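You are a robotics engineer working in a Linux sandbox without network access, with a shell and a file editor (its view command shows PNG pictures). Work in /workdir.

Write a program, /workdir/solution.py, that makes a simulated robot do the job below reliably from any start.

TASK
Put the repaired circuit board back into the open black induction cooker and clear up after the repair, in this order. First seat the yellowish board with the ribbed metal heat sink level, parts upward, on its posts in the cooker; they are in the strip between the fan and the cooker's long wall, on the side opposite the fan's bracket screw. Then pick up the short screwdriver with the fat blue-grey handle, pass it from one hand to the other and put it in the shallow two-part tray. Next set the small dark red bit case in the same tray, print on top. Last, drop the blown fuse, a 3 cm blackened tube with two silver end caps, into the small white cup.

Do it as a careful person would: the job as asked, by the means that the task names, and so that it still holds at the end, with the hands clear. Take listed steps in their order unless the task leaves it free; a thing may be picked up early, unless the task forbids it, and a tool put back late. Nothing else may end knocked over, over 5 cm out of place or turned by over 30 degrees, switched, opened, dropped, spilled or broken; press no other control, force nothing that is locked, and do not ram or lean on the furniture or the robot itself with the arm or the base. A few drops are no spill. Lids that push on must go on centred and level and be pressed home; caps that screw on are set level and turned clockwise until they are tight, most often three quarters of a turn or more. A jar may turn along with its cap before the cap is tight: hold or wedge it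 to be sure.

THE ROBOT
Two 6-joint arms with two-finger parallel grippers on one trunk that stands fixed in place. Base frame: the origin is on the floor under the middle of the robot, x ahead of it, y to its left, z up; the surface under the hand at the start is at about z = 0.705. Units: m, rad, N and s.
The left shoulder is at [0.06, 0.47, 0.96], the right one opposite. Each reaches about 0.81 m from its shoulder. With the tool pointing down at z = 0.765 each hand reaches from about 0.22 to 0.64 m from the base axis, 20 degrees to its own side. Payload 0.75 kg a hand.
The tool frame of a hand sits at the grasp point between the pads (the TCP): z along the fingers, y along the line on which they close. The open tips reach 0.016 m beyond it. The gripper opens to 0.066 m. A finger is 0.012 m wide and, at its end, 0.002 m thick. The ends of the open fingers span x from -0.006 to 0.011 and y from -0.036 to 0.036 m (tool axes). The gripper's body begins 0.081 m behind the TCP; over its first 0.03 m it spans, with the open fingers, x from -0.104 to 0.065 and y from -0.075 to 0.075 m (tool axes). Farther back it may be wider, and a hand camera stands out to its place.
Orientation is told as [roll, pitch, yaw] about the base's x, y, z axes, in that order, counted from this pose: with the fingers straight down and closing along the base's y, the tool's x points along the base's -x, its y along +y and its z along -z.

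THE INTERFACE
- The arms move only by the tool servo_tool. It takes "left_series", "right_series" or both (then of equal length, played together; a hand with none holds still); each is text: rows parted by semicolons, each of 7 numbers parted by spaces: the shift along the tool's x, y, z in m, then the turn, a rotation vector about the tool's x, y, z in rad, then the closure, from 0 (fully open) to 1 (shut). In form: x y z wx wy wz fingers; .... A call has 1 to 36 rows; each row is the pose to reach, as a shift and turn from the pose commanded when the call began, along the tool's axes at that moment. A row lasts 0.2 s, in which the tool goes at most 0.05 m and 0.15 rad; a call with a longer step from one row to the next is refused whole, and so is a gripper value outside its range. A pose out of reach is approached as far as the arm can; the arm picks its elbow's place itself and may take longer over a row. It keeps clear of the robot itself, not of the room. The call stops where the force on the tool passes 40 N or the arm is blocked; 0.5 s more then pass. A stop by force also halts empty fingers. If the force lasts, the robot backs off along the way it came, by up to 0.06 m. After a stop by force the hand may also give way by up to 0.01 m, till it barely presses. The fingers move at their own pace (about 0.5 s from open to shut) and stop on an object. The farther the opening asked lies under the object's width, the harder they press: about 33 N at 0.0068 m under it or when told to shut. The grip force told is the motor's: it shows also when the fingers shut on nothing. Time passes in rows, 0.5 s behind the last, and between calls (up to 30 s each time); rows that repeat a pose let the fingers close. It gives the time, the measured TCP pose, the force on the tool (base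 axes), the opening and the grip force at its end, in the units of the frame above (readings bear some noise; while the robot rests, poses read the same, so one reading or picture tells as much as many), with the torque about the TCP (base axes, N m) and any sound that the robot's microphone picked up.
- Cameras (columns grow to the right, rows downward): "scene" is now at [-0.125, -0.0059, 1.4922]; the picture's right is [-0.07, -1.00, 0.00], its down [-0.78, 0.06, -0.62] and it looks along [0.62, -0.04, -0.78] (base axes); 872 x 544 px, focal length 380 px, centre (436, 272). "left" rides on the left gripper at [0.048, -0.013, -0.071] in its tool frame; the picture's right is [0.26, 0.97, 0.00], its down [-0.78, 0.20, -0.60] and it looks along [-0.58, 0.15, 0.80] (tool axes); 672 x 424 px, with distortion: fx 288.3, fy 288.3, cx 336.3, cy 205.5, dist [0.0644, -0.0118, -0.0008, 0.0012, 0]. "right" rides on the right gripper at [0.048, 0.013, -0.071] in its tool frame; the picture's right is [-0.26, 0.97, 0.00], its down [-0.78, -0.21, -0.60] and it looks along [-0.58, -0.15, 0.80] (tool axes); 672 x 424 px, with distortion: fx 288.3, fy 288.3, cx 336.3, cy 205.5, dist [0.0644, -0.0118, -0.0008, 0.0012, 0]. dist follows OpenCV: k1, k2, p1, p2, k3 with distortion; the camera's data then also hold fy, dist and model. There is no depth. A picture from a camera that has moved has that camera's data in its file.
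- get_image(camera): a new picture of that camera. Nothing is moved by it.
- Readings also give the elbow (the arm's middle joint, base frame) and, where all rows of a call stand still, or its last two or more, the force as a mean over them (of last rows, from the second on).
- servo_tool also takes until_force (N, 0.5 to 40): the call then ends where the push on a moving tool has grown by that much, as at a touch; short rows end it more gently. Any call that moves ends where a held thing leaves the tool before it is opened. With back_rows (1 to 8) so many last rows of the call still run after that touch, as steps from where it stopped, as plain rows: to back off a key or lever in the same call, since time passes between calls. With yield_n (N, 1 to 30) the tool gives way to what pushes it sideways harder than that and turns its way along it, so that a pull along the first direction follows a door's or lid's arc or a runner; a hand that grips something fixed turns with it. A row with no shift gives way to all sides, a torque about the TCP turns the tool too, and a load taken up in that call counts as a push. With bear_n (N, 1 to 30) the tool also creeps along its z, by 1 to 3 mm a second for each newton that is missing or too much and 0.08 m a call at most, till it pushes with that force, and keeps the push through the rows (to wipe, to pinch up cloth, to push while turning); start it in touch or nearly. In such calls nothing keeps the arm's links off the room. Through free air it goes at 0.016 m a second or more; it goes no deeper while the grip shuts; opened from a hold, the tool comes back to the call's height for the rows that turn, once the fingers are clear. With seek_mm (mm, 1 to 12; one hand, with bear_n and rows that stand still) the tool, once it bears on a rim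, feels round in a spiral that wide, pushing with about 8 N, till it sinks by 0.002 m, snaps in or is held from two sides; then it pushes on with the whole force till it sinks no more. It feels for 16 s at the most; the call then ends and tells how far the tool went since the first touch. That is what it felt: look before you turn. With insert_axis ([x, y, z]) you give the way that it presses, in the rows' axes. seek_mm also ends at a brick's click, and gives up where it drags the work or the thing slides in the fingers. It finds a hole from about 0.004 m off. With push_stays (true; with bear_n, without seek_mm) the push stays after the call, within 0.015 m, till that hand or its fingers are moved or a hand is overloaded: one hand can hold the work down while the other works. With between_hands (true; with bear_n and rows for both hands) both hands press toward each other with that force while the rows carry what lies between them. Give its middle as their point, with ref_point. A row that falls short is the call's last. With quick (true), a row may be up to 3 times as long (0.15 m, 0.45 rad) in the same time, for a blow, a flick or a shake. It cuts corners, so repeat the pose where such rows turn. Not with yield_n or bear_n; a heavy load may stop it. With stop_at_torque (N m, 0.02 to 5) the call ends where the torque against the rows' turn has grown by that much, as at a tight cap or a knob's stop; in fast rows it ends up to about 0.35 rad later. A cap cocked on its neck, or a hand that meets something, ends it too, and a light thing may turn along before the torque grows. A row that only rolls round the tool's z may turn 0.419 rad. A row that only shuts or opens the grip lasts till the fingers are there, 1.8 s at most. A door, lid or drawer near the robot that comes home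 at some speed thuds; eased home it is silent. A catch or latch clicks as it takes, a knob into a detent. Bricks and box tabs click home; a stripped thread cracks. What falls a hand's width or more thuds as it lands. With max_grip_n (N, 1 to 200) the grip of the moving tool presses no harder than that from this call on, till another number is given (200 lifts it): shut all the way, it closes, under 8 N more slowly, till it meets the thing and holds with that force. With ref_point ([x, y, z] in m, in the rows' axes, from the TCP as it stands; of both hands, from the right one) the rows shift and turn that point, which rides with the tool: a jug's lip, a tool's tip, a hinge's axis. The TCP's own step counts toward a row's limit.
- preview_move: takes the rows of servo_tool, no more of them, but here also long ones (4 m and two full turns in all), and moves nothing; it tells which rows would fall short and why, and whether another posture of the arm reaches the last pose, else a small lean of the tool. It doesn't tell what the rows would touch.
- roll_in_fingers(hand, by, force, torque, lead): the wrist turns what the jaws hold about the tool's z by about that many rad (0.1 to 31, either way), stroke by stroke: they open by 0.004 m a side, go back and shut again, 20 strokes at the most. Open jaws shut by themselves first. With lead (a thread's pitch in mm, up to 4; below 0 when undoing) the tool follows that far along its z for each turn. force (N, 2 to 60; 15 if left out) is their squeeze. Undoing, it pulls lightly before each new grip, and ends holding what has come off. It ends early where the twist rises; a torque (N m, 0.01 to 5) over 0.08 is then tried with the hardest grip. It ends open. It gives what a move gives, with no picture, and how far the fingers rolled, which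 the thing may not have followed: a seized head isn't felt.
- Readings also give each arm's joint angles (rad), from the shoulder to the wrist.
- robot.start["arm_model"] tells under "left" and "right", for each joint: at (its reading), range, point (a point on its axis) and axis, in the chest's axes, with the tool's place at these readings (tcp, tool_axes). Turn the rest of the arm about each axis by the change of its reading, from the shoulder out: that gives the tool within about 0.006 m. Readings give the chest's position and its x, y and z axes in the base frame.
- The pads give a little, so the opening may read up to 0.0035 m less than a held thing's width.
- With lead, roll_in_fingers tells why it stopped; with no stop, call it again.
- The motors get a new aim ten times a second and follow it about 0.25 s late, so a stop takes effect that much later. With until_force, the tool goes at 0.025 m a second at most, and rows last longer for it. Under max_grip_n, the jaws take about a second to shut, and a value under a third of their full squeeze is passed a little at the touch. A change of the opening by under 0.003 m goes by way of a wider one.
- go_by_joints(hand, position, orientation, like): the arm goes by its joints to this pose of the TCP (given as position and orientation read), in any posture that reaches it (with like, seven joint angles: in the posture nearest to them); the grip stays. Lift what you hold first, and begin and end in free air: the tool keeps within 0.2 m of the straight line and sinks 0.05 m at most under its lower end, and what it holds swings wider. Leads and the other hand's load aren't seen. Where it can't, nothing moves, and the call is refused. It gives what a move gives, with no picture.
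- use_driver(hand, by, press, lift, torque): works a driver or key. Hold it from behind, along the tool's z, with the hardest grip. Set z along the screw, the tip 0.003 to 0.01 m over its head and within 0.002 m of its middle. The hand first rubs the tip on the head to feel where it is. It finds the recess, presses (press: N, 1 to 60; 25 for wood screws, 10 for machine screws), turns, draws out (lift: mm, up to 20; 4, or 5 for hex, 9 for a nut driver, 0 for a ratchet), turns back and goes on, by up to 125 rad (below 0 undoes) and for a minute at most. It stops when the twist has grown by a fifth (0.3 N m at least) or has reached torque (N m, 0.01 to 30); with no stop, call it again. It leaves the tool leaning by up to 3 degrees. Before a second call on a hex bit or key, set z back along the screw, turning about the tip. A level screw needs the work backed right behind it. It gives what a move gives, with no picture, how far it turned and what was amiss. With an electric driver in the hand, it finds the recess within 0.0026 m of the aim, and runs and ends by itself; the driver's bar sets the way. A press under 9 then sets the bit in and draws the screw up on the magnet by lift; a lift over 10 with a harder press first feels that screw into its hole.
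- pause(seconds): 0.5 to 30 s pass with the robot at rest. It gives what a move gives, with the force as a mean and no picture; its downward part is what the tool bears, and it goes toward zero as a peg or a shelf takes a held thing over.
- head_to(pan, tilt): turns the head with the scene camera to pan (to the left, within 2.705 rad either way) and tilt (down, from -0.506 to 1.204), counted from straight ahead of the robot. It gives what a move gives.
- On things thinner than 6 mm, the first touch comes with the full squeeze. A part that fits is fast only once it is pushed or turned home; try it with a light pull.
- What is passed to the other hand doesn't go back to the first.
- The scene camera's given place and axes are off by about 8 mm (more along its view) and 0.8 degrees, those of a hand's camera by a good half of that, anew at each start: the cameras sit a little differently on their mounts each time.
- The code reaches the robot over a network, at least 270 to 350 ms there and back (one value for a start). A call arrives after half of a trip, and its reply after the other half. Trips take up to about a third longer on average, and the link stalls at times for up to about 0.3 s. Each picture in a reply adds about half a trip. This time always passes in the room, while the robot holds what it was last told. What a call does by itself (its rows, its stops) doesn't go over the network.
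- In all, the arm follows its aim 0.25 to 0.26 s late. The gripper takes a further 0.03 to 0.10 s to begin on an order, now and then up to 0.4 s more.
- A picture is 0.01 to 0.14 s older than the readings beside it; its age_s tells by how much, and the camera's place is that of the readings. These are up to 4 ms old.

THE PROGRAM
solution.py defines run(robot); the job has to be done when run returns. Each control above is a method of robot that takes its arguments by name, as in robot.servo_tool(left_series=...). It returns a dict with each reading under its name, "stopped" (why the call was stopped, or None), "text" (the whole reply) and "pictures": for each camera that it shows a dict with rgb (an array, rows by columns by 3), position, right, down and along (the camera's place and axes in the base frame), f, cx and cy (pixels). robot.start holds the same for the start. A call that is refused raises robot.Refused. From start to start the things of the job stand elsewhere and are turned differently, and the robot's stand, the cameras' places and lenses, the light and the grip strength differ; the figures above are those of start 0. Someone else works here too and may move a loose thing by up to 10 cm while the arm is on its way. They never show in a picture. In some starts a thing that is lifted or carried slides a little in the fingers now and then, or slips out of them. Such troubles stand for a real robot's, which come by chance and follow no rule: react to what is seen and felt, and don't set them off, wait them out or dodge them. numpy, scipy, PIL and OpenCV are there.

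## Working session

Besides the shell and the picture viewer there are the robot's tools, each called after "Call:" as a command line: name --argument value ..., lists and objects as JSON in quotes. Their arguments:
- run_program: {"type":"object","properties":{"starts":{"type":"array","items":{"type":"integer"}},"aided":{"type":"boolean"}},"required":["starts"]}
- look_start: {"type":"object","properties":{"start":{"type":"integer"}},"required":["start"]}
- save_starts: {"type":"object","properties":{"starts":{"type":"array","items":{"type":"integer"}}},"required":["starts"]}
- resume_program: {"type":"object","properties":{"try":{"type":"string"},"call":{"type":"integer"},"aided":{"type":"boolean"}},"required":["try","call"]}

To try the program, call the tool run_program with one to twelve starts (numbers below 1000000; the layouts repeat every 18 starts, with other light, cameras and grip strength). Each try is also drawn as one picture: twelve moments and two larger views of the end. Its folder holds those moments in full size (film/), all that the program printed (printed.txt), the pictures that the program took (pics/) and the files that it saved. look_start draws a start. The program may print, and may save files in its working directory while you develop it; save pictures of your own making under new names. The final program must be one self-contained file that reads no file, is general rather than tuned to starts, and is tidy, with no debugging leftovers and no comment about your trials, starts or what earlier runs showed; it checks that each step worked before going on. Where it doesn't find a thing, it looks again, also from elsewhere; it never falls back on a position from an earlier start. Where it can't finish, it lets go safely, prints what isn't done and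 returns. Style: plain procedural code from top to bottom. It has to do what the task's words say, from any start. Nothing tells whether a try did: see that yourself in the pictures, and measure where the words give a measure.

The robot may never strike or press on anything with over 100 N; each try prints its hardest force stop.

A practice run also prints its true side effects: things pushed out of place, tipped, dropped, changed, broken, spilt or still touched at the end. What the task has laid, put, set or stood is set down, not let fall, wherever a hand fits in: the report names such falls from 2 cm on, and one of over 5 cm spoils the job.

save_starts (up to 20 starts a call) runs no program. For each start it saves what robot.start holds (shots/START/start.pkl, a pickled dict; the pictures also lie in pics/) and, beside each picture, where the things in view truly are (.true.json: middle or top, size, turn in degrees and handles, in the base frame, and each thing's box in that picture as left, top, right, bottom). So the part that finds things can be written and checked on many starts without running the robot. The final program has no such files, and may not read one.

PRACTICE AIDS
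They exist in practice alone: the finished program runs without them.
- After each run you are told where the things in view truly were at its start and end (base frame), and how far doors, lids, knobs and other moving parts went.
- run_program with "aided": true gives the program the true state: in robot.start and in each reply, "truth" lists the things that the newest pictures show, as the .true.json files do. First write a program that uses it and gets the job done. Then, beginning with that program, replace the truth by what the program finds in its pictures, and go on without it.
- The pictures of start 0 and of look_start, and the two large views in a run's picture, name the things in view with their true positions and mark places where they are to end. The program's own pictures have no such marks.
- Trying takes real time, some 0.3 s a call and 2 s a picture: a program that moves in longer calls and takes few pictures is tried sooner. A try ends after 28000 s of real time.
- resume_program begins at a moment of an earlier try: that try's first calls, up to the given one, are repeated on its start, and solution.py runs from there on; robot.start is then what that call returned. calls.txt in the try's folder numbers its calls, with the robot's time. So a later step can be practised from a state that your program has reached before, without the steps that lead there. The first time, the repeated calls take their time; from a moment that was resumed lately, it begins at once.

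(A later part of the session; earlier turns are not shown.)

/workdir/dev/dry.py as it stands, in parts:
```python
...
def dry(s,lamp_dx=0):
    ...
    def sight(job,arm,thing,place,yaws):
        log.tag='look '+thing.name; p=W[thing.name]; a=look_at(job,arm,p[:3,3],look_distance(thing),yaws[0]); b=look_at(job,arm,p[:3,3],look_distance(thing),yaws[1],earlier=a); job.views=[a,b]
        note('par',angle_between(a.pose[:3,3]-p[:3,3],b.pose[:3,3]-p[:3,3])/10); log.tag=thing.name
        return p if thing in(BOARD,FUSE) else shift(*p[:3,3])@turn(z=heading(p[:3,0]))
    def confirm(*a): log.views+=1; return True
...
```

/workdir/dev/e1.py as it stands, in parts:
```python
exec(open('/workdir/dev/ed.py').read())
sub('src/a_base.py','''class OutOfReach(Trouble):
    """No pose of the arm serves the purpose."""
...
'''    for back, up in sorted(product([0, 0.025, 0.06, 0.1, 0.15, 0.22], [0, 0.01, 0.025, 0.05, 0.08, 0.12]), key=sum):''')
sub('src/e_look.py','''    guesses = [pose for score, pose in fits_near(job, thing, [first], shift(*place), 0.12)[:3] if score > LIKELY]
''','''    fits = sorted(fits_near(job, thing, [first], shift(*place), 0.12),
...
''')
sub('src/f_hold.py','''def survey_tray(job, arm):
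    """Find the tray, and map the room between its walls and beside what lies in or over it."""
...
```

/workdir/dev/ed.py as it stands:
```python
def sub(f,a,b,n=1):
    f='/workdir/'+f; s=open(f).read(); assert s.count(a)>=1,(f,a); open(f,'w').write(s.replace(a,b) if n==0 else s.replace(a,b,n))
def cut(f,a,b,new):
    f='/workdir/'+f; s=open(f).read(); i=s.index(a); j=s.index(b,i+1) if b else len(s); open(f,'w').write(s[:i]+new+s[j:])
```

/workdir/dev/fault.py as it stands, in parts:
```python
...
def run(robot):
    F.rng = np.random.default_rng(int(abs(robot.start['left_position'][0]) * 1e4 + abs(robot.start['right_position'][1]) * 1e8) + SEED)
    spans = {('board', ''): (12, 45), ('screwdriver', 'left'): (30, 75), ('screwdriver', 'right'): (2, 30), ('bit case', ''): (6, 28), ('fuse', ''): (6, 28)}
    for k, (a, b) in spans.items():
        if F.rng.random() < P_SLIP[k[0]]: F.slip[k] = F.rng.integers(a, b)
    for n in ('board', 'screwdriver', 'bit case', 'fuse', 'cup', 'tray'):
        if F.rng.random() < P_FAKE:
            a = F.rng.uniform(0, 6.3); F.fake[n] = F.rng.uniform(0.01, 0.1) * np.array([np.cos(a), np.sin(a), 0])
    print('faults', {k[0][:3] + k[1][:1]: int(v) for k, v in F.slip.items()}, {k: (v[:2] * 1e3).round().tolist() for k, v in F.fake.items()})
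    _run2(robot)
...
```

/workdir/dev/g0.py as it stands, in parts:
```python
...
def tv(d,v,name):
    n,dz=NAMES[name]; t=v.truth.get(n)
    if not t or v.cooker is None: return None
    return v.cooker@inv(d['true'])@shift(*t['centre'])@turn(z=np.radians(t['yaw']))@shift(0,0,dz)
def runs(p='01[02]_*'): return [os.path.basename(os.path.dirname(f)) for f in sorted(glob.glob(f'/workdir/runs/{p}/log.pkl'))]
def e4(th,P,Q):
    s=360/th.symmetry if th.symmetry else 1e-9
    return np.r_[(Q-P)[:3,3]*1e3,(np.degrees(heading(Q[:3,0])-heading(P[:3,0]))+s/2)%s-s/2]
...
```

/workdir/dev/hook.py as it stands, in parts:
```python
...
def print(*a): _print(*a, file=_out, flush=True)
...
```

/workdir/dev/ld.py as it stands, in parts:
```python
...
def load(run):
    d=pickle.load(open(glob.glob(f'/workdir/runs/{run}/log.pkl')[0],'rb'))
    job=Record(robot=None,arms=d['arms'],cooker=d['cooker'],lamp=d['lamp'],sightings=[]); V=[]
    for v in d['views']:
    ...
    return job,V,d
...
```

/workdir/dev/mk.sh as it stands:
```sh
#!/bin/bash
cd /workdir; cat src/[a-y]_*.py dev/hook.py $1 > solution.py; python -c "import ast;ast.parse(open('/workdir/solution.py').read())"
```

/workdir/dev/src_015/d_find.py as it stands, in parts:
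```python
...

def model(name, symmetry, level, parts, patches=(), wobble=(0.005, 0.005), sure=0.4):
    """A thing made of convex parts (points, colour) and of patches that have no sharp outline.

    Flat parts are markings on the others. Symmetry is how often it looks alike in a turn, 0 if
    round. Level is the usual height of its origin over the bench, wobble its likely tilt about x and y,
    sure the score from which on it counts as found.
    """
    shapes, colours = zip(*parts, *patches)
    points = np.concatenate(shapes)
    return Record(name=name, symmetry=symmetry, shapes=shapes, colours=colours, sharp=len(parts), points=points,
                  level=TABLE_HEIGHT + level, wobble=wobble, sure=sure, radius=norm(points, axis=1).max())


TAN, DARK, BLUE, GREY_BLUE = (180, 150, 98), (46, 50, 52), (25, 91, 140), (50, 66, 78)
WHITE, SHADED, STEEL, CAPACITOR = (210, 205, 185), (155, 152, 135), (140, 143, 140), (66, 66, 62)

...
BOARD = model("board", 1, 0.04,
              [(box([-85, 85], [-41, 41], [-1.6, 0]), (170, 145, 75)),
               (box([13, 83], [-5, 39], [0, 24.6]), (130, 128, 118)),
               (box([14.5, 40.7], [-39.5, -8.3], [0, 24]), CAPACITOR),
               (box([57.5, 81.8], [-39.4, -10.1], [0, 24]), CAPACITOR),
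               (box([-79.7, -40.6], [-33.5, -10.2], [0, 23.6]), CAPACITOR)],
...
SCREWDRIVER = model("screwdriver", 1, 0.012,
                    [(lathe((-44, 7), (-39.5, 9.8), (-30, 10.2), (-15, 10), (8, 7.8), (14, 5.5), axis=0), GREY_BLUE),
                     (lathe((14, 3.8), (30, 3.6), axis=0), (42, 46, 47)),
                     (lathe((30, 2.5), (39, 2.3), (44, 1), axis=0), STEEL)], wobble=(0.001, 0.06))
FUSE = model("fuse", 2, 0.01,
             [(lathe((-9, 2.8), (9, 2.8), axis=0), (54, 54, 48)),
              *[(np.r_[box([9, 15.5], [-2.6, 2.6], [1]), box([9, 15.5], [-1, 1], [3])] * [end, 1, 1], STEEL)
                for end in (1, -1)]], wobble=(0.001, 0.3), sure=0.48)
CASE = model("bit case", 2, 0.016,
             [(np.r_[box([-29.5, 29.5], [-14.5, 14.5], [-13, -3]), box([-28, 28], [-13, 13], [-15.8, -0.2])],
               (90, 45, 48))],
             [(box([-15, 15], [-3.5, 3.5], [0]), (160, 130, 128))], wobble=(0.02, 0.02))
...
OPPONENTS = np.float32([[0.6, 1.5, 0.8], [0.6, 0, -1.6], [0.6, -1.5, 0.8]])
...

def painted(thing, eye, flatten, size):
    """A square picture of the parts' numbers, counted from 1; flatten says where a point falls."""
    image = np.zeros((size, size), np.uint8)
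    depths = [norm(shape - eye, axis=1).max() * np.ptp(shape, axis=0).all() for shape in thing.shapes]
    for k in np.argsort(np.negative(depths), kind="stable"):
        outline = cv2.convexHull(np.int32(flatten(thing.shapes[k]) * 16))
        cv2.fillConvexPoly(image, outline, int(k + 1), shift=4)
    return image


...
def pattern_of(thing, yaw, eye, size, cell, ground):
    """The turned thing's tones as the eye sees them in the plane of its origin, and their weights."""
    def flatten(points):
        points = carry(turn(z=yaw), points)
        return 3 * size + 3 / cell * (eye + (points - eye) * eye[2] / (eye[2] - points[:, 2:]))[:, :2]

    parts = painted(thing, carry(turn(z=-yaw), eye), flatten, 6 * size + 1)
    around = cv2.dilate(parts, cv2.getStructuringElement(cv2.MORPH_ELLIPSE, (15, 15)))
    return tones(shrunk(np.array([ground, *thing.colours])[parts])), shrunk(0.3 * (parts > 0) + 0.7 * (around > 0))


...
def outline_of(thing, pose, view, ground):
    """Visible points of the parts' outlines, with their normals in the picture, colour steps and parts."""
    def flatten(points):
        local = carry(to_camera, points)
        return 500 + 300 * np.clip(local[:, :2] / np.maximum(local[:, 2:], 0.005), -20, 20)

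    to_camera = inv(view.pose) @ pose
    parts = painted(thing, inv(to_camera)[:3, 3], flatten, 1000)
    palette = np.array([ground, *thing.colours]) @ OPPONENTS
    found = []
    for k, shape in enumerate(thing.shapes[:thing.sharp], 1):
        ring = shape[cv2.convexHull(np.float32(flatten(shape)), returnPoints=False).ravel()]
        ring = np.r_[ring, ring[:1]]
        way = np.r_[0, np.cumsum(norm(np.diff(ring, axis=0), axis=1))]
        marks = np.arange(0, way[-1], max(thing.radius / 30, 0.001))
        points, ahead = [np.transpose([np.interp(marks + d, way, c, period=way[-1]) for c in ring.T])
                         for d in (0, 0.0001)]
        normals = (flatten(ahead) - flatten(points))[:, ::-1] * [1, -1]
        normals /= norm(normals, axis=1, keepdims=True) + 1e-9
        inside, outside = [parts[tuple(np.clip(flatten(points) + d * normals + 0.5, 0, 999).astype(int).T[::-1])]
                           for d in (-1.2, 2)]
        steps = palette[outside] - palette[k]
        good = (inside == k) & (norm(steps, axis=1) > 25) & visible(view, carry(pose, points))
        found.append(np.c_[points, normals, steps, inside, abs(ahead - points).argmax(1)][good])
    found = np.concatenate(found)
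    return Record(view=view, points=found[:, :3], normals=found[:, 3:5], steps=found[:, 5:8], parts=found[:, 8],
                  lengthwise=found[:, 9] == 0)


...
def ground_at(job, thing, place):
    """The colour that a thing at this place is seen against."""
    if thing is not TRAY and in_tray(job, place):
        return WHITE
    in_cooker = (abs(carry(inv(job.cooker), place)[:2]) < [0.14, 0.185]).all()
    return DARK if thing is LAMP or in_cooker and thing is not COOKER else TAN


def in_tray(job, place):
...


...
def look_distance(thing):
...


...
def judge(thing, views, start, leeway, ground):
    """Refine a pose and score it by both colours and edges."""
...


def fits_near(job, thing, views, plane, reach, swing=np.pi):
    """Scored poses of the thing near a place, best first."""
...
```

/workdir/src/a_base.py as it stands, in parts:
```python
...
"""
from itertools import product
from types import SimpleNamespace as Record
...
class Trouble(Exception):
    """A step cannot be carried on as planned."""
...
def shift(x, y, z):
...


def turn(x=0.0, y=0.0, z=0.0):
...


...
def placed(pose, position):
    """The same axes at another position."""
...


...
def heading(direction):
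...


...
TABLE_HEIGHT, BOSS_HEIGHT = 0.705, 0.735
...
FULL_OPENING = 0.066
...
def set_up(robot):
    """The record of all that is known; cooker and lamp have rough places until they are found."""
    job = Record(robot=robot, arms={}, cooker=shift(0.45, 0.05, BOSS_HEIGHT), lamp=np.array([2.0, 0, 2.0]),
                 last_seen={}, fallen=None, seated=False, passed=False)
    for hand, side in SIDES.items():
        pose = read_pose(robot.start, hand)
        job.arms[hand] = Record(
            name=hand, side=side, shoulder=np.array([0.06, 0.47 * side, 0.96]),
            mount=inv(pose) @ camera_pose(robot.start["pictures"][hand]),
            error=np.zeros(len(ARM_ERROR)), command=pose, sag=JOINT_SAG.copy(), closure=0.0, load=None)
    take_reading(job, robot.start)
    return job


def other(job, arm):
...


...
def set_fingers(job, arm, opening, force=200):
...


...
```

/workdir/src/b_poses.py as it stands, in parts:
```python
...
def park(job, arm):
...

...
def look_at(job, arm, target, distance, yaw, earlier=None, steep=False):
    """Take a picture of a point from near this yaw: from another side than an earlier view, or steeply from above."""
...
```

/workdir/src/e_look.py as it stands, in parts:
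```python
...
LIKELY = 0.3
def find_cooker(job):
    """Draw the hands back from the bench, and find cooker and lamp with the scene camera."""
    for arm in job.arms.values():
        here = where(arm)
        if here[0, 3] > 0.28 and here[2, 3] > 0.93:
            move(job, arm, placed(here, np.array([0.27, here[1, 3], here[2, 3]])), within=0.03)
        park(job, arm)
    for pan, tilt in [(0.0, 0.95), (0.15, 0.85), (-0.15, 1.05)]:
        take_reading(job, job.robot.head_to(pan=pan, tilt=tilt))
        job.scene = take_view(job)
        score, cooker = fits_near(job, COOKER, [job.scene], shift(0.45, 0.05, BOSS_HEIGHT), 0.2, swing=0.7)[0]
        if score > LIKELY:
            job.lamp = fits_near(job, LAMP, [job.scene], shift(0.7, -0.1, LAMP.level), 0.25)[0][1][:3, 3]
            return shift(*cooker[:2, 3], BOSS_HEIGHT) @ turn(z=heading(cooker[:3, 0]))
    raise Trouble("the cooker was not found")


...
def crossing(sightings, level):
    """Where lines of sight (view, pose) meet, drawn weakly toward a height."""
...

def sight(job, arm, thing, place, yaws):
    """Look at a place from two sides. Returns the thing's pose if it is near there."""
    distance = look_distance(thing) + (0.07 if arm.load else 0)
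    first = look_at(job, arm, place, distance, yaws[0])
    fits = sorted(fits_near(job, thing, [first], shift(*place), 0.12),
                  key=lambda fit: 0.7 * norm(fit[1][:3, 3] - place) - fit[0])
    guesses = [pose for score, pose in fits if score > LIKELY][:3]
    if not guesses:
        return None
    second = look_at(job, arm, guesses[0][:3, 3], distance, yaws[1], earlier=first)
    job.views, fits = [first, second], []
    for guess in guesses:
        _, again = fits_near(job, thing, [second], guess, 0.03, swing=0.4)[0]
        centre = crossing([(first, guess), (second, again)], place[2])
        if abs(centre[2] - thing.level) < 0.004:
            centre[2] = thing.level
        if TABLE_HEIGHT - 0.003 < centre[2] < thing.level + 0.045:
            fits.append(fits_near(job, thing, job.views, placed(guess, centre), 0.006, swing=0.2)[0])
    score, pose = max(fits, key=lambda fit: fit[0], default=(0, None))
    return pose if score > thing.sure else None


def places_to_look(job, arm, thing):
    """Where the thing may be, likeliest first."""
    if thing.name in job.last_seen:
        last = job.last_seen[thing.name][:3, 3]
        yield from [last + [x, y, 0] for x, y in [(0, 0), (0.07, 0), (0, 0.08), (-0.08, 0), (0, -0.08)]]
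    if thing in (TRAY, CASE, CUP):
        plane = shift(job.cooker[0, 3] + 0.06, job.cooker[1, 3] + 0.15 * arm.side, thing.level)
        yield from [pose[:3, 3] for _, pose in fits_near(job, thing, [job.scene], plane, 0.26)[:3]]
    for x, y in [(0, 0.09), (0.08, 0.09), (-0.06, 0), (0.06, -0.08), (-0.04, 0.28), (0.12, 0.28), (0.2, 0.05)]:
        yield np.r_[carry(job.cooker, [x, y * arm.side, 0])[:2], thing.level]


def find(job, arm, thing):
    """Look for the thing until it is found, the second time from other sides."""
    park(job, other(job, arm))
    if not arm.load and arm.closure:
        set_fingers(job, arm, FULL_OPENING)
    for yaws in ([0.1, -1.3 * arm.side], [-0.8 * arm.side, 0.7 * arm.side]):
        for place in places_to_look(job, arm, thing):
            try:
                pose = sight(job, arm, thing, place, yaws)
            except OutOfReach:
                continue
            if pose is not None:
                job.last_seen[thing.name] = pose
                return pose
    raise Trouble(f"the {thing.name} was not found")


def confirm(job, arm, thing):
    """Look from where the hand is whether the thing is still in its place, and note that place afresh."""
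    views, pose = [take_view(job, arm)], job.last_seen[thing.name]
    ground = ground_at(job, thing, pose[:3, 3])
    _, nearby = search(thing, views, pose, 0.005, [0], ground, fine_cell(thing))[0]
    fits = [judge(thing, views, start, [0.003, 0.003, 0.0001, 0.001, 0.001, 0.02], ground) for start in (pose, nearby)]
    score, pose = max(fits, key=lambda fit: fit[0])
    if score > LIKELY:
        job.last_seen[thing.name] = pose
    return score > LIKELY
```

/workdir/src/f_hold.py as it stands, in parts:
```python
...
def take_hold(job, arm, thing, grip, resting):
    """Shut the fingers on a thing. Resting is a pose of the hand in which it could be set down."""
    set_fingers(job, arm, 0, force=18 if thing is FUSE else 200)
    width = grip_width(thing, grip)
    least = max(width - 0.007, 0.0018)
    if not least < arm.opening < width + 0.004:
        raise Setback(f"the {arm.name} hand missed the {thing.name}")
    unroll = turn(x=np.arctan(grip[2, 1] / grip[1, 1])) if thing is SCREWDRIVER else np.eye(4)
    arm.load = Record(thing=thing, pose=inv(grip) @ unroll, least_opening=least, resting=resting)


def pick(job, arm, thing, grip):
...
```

View /workdir/dev/v.png

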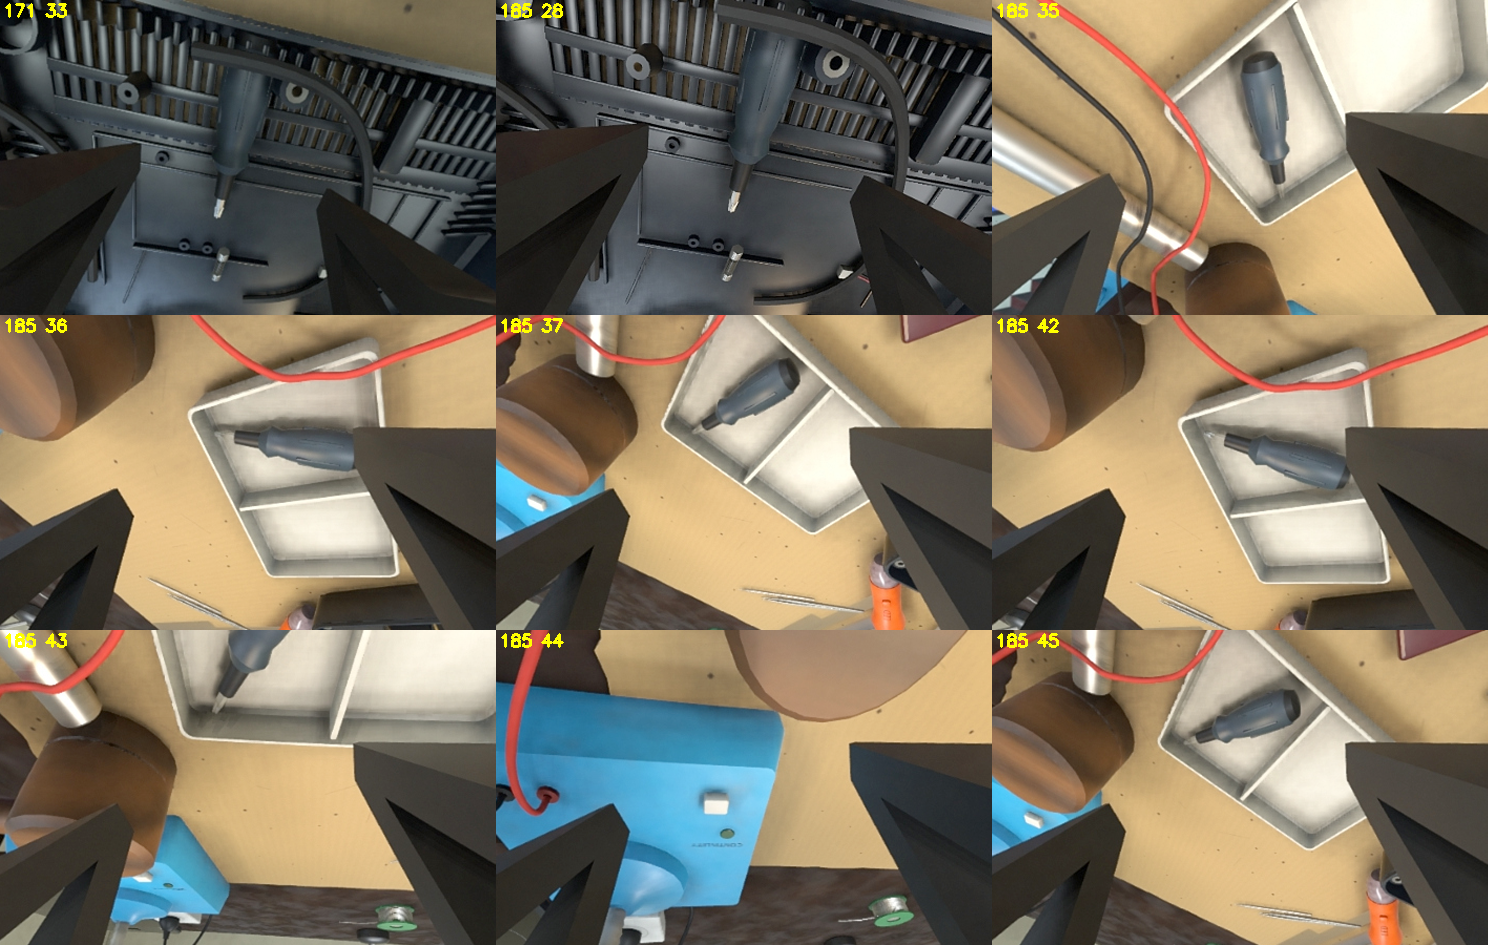

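```bash
cd /workdir; cat > dev/e2.py <<'E'
exec(open('/workdir/dev/ed.py').read())
sub('src/f_hold.py','''    arm.load = Record(thing=thing, pose=inv(grip) @ unroll, least_opening=least, resting=resting)
''','''    arm.load = Record(thing=thing, pose=inv(grip) @ unroll, least_opening=least, resting=resting)
    job.fallen = None
''')
E
python dev/e2.py; cat dev/f1.py | head -30; cat > dev/u1.py <<'E'
"""collect screwdriver judge cases: (run, views, start pose, true?) for offline scoring"""
exec(open('/workdir/dev/g0.py').read())
cases=[]
for r in runs('01[3-6]_*'):
    job,V,d=load(r); seen=set()
    for n in d['notes']:
        if n[0]=='fit' and n[1]=='screwdriver' and len(n[2])==2:
            s,P=n[5][0]; T=None
            for k in list(n[2])+list(range(n[2][0],max(n[2][0]-1,0),-1)):
                T=tv(d,V[k],'screwdriver') if T is None else T
            e=e4(SCREWDRIVER,T,P) if T is not None else np.array([99,99,99,99])
            ok=norm(e[:3])<8 and abs(e[3])<15
            tray=next((tv(d,V[k],'tray') for k in range(n[2][1],0,-1) if tv(d,V[k],'tray') is not None),None)
            job.last_seen={'tray':tray} if tray is not None else {}
            g=ground_at(job,SCREWDRIVER,P[:3,3])
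            cases.append((r,n[2],P,ok,g,s,e))
pickle.dump(cases,open('/workdir/dev/u1.pkl','wb'))
for g in (WHITE,DARK,TAN):
    print(g,'true',sorted(int(c[5]*100) for c in cases if c[4]==g and c[3]))
    print(g,'false',sorted(int(c[5]*100) for c in cases if c[4]==g and not c[3])[::-1][:30])
E
timeout 500 python dev/u1.py
```

```text
exec(open('/workdir/dev/ld.py').read())
def draw(v,thing,pose,col=(0,255,0),im=None,sc=1):
    im=cv2.resize(bgr(v,0.8),None,fx=sc,fy=sc,interpolation=cv2.INTER_CUBIC) if im is None else im
    for p in thing.shapes[:thing.sharp]: cv2.polylines(im,[cv2.convexHull(np.int32(((project(v,carry(pose,p))+0.5)*sc-0.5)*16))],True,col,1,cv2.LINE_AA,4)
    return im
NM={'board':('cooker circuit board',-0.0075),'screwdriver':('stubby screwdriver',0.004),'fuse':('blackened fuse',0.004),'bit case':('dark red bit case',0.012),'tray':('sorting tray',0.015),'cup':('parts washing cup',0.029)}
def tp(job,d,th): return tpose(job,d,*NM[th.name])
def err(th,a,b):
    e=np.r_[(b[:3,3]-a[:3,3])*1e3,np.degrees(heading(b[:3,0])-heading(a[:3,0]))]
    s=360/th.symmetry if th.symmetry else 1e-9; e[3]=(e[3]+s/2)%s-s/2; return '[%.1f %.1f %.1f %.1f]'%tuple(e)
RUNS=('start0','start8','start4','start29','start49')
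def crop(v,thing,pose,size=300,ground=DARK,marks=True):
    c=project(v,pose[:3,3]); r=thing.radius*1.3*v.focal[0]/norm(pose[:3,3]-v.pose[:3,3]); sc=size/2/r
    M=np.float32([[sc,0,size/2-sc*c[0]],[0,sc,size/2-sc*c[1]]]); im=cv2.warpAffine(bgr(v,0.75),M,(size,size),flags=cv2.INTER_CUBIC)
    if marks:
        o=outline_of(thing,pose,v,ground)
        if not len(o.points): return im
        add_edges(o,pose,1.5); P,px,cl=o.points,o.pixels,o.clearness; uv=project(v,carry(pose,P))
        for a,b,k in zip(uv,px,cl): cv2.circle(im,tuple(np.int32((M@[*a,1])*16)),12,(0,255,0) if k>0.5 and norm(a-b)<1.2 else (0,0,255),-1,cv2.LINE_AA,4)
    return im
def rpy(P): return '(%.1f %.1f)'%tuple(np.degrees([np.arcsin(P[2,0]),np.arcsin(P[2,1])]))
(210, 205, 185) true [39, 40, 41, 41, 44, 45, 45, 46, 46, 46, 47, 48, 48, 49, 49, 50, 52, 54, 56, 57, 57, 59, 63, 63, 64, 68, 70]
(210, 205, 185) false [42, 38, 38, 38, 36, 36, 35, 35, 34, 34, 34, 33, 33, 33, 33, 32, 32, 32, 31, 31, 31, 30, 30, 29, 28, 21]
(46, 50, 52) true [28, 31, 33, 34, 34, 35, 37, 37, 42, 43, 44, 48, 49, 49, 50, 51, 52, 52, 52, 52, 52, 53, 53, 54, 54, 54, 54, 54, 54, 55, 55, 55, 55, 55, 56, 56, 56, 56, 57, 57, 58, 58, 59, 59]
(46, 50, 52) false [57, 48, 41, 40, 40, 39, 36, 34, 34, 34, 33, 33, 33, 33, 32, 32, 32, 32, 32, 32, 31, 30, 30, 30, 29, 29, 29, 29, 28, 28]
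(180, 150, 98) true [78]
(180, 150, 98) false [58, 47, 41, 39, 35, 33, 33, 32, 30, 28, 28, 24, 21, 19, 19, 17]
```

```bash
cd /workdir; cat > dev/u2.py <<'E'
exec(open('/workdir/dev/g0.py').read())
C=pickle.load(open('/workdir/dev/u1.pkl','rb')); out=[]; cache={}
for r,ks,P,ok,g,s,e in C:
    if s<0.26 and not ok: continue
    if r not in cache: cache={r:load(r)}
    job,V,d=cache[r]
    vs=[Record(image=np.uint8(V[k].image),pose=V[k].pose,focal=V[k].focal,centre=V[k].centre,distortion=V[k].distortion,blockers=V[k].blockers) for k in ks]
    out.append((r,ks,P,ok,g,s,e,vs))
    if not ok and s>0.38: print(r,ks,g,'%.2f'%s,e,P[:3,3])
import gzip
pickle.dump([(c[:7],[{**vars(v),'image':cv2.imencode('.png',v.image)[1]} for v in c[7]]) for c in out[::2]],open('/tmp/u2a.pkl','wb'))
pickle.dump([(c[:7],[{**vars(v),'image':cv2.imencode('.png',v.image)[1]} for v in c[7]]) for c in out[1::2]],open('/tmp/u2b.pkl','wb'))
print(len(out))
E
timeout 500 python dev/u2.py; ls -la /tmp/u2*
```

```text
013_start130 [26, 27] (46, 50, 52) 0.49 [  2.06 -49.92  -1.54  -1.97] [0.42 0.22 0.72]
013_start130 [30, 31] (180, 150, 98) 0.47 [ -2.23 -50.58  -0.26   0.97] [ 0.65 -0.2   0.72]
013_start144 [30, 31] (210, 205, 185) 0.42 [ -26.61  -16.73    0.33 -177.22] [ 0.43 -0.2   0.72]
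013_start150 [26, 27] (46, 50, 52) 0.57 [-49.09  -0.47  -1.88  -1.43] [0.47 0.17 0.72]
013_start150 [30, 31] (180, 150, 98) 0.58 [-52.33   0.16   0.18  -0.23] [ 0.55 -0.31  0.72]
014_start161 [30, 31] (210, 205, 185) 0.38 [ -33.03   -8.73    7.21 -179.72] [ 0.53 -0.21  0.72]
015_start162 [44, 45] (46, 50, 52) 0.40 [  -0.13  -24.56    1.48 -172.6 ] [0.32 0.06 0.72]
015_start163 [37, 38] (180, 150, 98) 0.40 [ -30.59   -9.09    6.47 -179.68] [ 0.31 -0.14  0.72]
015_start171 [36, 37] (46, 50, 52) 0.41 [  -1.22   27.77   -0.97 -168.59] [0.41 0.16 0.72]
015_start175 [80, 81] (46, 50, 52) 0.39 [-4.58  1.88  7.82 -4.49] [ 0.33 -0.03  0.72]
016_start185 [31, 32] (46, 50, 52) 0.41 [  -2.09   27.18   -1.17 -176.22] [0.41 0.24 0.72]
016_start185 [43, 44] (180, 150, 98) 0.41 [185.24 -96.97  -6.94  49.25] [ 0.73 -0.29  0.71]
016_start185 [62, 63] (210, 205, 185) 0.39 [-21.92  20.29   1.71 172.87] [ 0.52 -0.18  0.72]
016_start187 [30, 31] (210, 205, 185) 0.39 [-27.49 -18.16   8.17 178.85] [ 0.51 -0.23  0.73]
150
-rw-r--r-- 1 agent agent 60330182 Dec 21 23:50 /tmp/u2a.pkl
-rw-r--r-- 1 agent agent 60134411 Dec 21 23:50 /tmp/u2b.pkl
```

```bash
cd /workdir; cat > dev/u3.py <<'E'
exec(open('/workdir/dev/ld.py').read())
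half=sys.argv[1]; res=[]
def variant(tip):
    t=Record(**vars(SCREWDRIVER)); t.colours=t.colours[:2]+(tip,); return t
for (r,ks,P,ok,g,s,e),vs in pickle.load(open(f'/tmp/u2{half}.pkl','rb')):
    vs=[Record(**{**v,'image':np.float32(cv2.imdecode(v['image'],1))}) for v in vs]
    if r in('013_start130','013_start150') and s>0.45: ok=True; g=WHITE if ks[0]==30 else g
    kind='T' if ok or (norm(e[:3])<11 and abs(e[3])<15) else 'flip' if norm(e[:3])<45 and abs(e[3])>160 else 'F'
    lee=[0.003,0.003,0.002,*SCREWDRIVER.wobble,0.05]; o={}
    if g==WHITE:
        for nm,th,gg in [('base',SCREWDRIVER,g),('notip',variant(WHITE),g),('shaded',SCREWDRIVER,(175,170,152)),('shaded+',variant((175,170,152)),(175,170,152)),('sh2',SCREWDRIVER,SHADED)]: o[nm]=judge(th,vs,P,lee,gg)[0]
    elif g==DARK:
        for nm,gg in [('base',g),('g60',(60,64,68)),('g75',(75,80,85)),('g90',(90,95,100))]: o[nm]=judge(SCREWDRIVER,vs,P,lee,gg)[0]
    res.append((r,ks,g,kind,o))
pickle.dump(res,open(f'/tmp/u3{half}.pkl','wb'))
E
cat > dev/u4.py <<'E'
import pickle
R=sum([pickle.load(open(f'/tmp/u3{h}.pkl','rb')) for h in 'ab'],[])
for g in {r[2] for r in R if r[4]}:
    S=[r for r in R if r[2]==g]
    for nm in S[0][4]:
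        print(g,nm)
        for kind in ('T','flip','F'):
            L=sorted([r for r in S if r[3]==kind],key=lambda r:r[4]['base'],reverse=kind!='T')
            print('   ',kind,[int(r[4][nm]*100) for r in L][:28])
E
(timeout 550 python dev/u3.py a & timeout 550 python dev/u3.py b; wait); python dev/u4.py
```

```text
(46, 50, 52) base
    T [29, 30, 33, 33, 34, 35, 36, 39, 41, 42, 44, 44, 49, 49, 50, 50, 51, 51, 52, 52, 53, 53, 53, 53, 53, 54, 54, 54]
    flip [41, 40, 40, 37, 36, 35, 35, 34, 34, 34, 34, 33, 33, 33, 32, 31, 31, 31, 31, 30, 30, 29, 29, 28, 28, 27]
    F [34, 34, 32, 30, 29, 29, 28, 28, 27, 27, 26, 23, 20]
(46, 50, 52) g60
    T [31, 28, 35, 30, 28, 34, 33, 29, 32, 39, 40, 32, 44, 47, 48, 43, 45, 48, 47, 47, 48, 50, 50, 48, 49, 49, 51, 48]
    flip [33, 35, 38, 34, 31, 30, 27, 30, 29, 29, 30, 27, 27, 30, 27, 28, 29, 27, 29, 26, 30, 26, 30, 26, 26, 30]
    F [28, 31, 24, 30, 23, 27, 28, 26, 25, 25, 24, 22, 11]
(46, 50, 52) g75
    T [22, 18, 35, 29, 20, 23, 30, 12, 20, 38, 37, 23, 39, 39, 42, 32, 38, 42, 43, 38, 41, 43, 46, 39, 41, 41, 39, 37]
    flip [23, 31, 32, 32, 28, 27, 25, 25, 27, 26, 26, 27, 25, 28, 23, 27, 31, 26, 24, 27, 24, 25, 26, 22, 25, 29]
    F [27, 21, 29, 26, 23, 30, 29, 30, 21, 32, 29, 26, 12]
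(46, 50, 52) g90
    T [19, 15, 33, 27, 16, 20, 30, 9, 14, 37, 32, 17, 34, 33, 34, 28, 33, 37, 39, 33, 35, 36, 41, 34, 35, 37, 30, 33]
    flip [20, 28, 29, 29, 27, 25, 25, 23, 26, 25, 24, 25, 24, 26, 23, 26, 28, 23, 25, 26, 25, 25, 22, 21, 25, 30]
    F [24, 17, 25, 24, 20, 30, 26, 30, 27, 30, 29, 25, 14]
(210, 205, 185) base
    T [33, 34, 40, 41, 41, 42, 44, 44, 45, 45, 46, 47, 47, 47, 48, 48, 49, 50, 51, 51, 53, 55, 57, 58, 58, 60, 61, 63]
    flip [42, 40, 39, 38, 38, 37, 36, 36, 36, 36, 34, 33, 33, 33, 32, 32, 31, 31, 30, 30, 27]
    F [34, 34]
(210, 205, 185) notip
    T [27, 31, 59, 39, 69, 56, 48, 49, 52, 57, 56, 43, 50, 48, 51, 53, 62, 51, 56, 64, 67, 59, 56, 61, 64, 73, 68, 71]
    flip [42, 41, 39, 43, 39, 35, 40, 36, 32, 40, 38, 36, 32, 32, 30, 35, 34, 32, 31, 31, 31]
    F [31, 31]
(210, 205, 185) shaded
    T [33, 35, 46, 44, 43, 48, 45, 47, 51, 51, 53, 51, 50, 53, 53, 53, 59, 51, 54, 56, 57, 60, 61, 63, 63, 66, 64, 65]
    flip [45, 41, 41, 41, 40, 37, 39, 38, 36, 39, 38, 35, 34, 34, 34, 36, 35, 33, 33, 33, 29]
    F [34, 35]
(210, 205, 185) shaded+
    T [29, 30, 63, 44, 73, 61, 52, 52, 55, 61, 60, 47, 53, 52, 57, 63, 66, 56, 58, 67, 69, 62, 60, 64, 67, 75, 73, 74]
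    flip [42, 45, 41, 42, 40, 35, 47, 37, 33, 43, 41, 37, 32, 33, 30, 36, 35, 33, 31, 33, 34]
    F [33, 33]
(210, 205, 185) sh2
    T [34, 36, 44, 46, 43, 46, 47, 45, 51, 52, 52, 55, 51, 55, 56, 54, 56, 55, 53, 53, 56, 62, 65, 64, 62, 63, 63, 65]
    flip [47, 43, 42, 42, 42, 39, 45, 38, 33, 39, 38, 36, 36, 36, 34, 40, 33, 34, 33, 35, 30]
    F [34, 35]
```

```bash
cd /workdir; cat > dev/e3.py <<'E'
exec(open('/workdir/dev/ed.py').read())
sub('src/d_find.py','''TAN, DARK, BLUE, GREY_BLUE = (180, 150, 98), (46, 50, 52), (25, 91, 140), (50, 66, 78)
''','''TAN, DARK, PALE, BLUE, GREY_BLUE = (180, 150, 98), (46, 50, 52), (175, 170, 152), (25, 91, 140), (50, 66, 78)
''')
sub('src/d_find.py','''def painted(thing''','''def palette(thing, ground):
    """The colours of the ground and of the thing's parts; bare steel mirrors a pale ground."""
    return np.array([ground] + [ground if (each, ground) == (STEEL, PALE) else each for each in thing.colours])


def painted(thing''')
sub('src/d_find.py','np.array([ground, *thing.colours])[parts]','palette(thing, ground)[parts]')
sub('src/d_find.py','''    palette = np.array([ground, *thing.colours]) @ OPPONENTS
''','''    colours = palette(thing, ground) @ OPPONENTS
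''')
sub('src/d_find.py','palette[outside] - palette[k]','colours[outside] - colours[k]')
sub('src/d_find.py','''        return WHITE
''','''        return PALE
''')
cut('src/e_look.py','def sight(','def places_to_look','''def sight(job, arm, thing, place, yaws):
    """Look at a place from two sides. Returns what may be the thing: each with score, pose and the views."""
    distance = look_distance(thing) + (0.07 if arm.load else 0)
    first = look_at(job, arm, place, distance, yaws[0])
    fits = sorted(fits_near(job, thing, [first], shift(*place), 0.12),
                  key=lambda fit: 0.7 * norm(fit[1][:3, 3] - place) - fit[0])
    guesses = [pose for score, pose in fits if score > LIKELY][:3]
    if not guesses:
        return []
    views, finds = [first, look_at(job, arm, guesses[0][:3, 3], distance, yaws[1], earlier=first)], []
    for guess in guesses:
        _, again = fits_near(job, thing, views[1:], guess, 0.03, swing=0.4)[0]
        centre = crossing(zip(views, [guess, again]), place[2])
        if abs(centre[2] - thing.level) < 0.004:
            centre[2] = thing.level
        if TABLE_HEIGHT - 0.003 < centre[2] < thing.level + 0.045:
            finds.append((*fits_near(job, thing, views, placed(guess, centre), 0.006, swing=0.2)[0], views))
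    return finds


''')
cut('src/e_look.py','def find(','def confirm','''def find(job, arm, thing):
    """Look for the thing, the second time from other sides. The longer it takes, the weaker a match may be."""
    park(job, other(job, arm))
    if not arm.load and arm.closure:
        set_fingers(job, arm, FULL_OPENING)
    finds, bar = [], thing.sure
    for yaws in ([0.1, -1.3 * arm.side], [-0.8 * arm.side, 0.7 * arm.side]):
        for place in places_to_look(job, arm, thing):
            with suppress(OutOfReach):
                finds += sight(job, arm, thing, place, yaws)
            score, pose, job.views = max(finds, key=lambda found: found[0], default=(0, None, []))
            if score > bar:
                job.last_seen[thing.name], job.scores[thing.name] = pose, score
                return pose
            bar -= 0.003
    raise Trouble(f"the {thing.name} was not found")


''')
cut('src/e_look.py','    if score > LIKELY:\n        job.last_seen[thing.name] = pose','','''    still_there = score > min(LIKELY, 0.6 * job.scores[thing.name])
    if still_there:
        job.last_seen[thing.name] = pose
    return still_there
''')
sub('src/a_base.py','from itertools import product','from contextlib import suppress\nfrom itertools import product')
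sub('src/a_base.py','last_seen={}, fallen','last_seen={}, scores={}, fallen')
sub('src/d_find.py','wobble=(0.005, 0.005), sure=0.4)','wobble=(0.005, 0.005), sure=0.42)')
sub('src/d_find.py','sure=0.48','sure=0.5')
sub('dev/dry.py','job.views=[a,b]','')
sub('dev/dry.py','return p if thing in(BOARD,FUSE) else shift(*p[:3,3])@turn(z=heading(p[:3,0]))','return [(1,p if thing in(BOARD,FUSE) else shift(*p[:3,3])@turn(z=heading(p[:3,0])),[a,b])]')
E
python dev/e3.py; python dev/names.py; cat > dev/u5.py <<'E'
exec(open('/workdir/dev/g0.py').read())
for r in runs('016_*')+runs('014_*'):
    job,V,d=load(r); o=[]
    for n in d['notes']:
        if n[0]=='fit' and n[1]=='bit case' and len(n[2])==2:
            s,P=n[5][0]; job.last_seen=d['last']
            if in_tray(job,P[:3,3]) and s>0.35:
                o+=['%.2f>%.2f'%(s,judge(CASE,[V[k] for k in n[2]],P,[0.003,0.003,0.002,0.02,0.02,0.05],PALE)[0])]
    print(r,o)
E
timeout 400 python dev/u5.py; timeout 150 python dev/dry.py "[4]" 0; rm /tmp/u2?.pkl
```

```text
unused: ['_']
long lines: []
016_start180 ['0.66>0.70']
016_start183 ['0.53>0.55']
016_start185 ['0.62>0.70']
016_start187 ['0.62>0.66']
016_start190 ['0.65>0.71']
016_start191 ['0.57>0.63']
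016_start195 ['0.75>0.79']
016_start197 ['0.62>0.67']
014_start119 ['0.48>0.55']
014_start145 ['0.62>0.66']
014_start146 ['0.53>0.56']
014_start147 ['0.51>0.59']
014_start149 ['0.60>0.63']
014_start151 ['0.71>0.75']
014_start154 ['0.62>0.68']
014_start161 ['0.78>0.81']
 4 bo:r0.65 sc:l0.00 sc:r1.16[47 -2 y-70 t0.47] bi:r0.24[-37 4 y-0 t0.24] fu:l0.00 steep 0.11 | 258s 48v hand 11(screwdriv) lamp 15(screwdriv) elbow 82(screwdriv) apart 85() tip 14(screwdriv) par 44(look bit ) -boar -60(board) -bit  -50(tray) -fuse -81(fuse)
```

```bash
cd /workdir; (cat dev/full.py; echo "SEED, P_FAKE, P_SLIP = 2, 0.12, {'board':0.45,'screwdriver':0.45,'bit case':0.6,'fuse':0.4}"; cat dev/fault.py) > dev/ff.py; sed -i "s/('screwdriver', 'left'): (30, 75)/('screwdriver', 'left'): (22, 55)/" dev/ff.py; dev/mk.sh dev/ff.py; python dev/names.py solution.py
```

```text
unused: ['_']
long lines: [1498, 1500, 1504, 1509, 1511, 1512, 1526, 1527, 1529, 1536, 1540, 1543, 1544, 1548, 1551, 1559, 1565, 1567, 1570, 1576]
```

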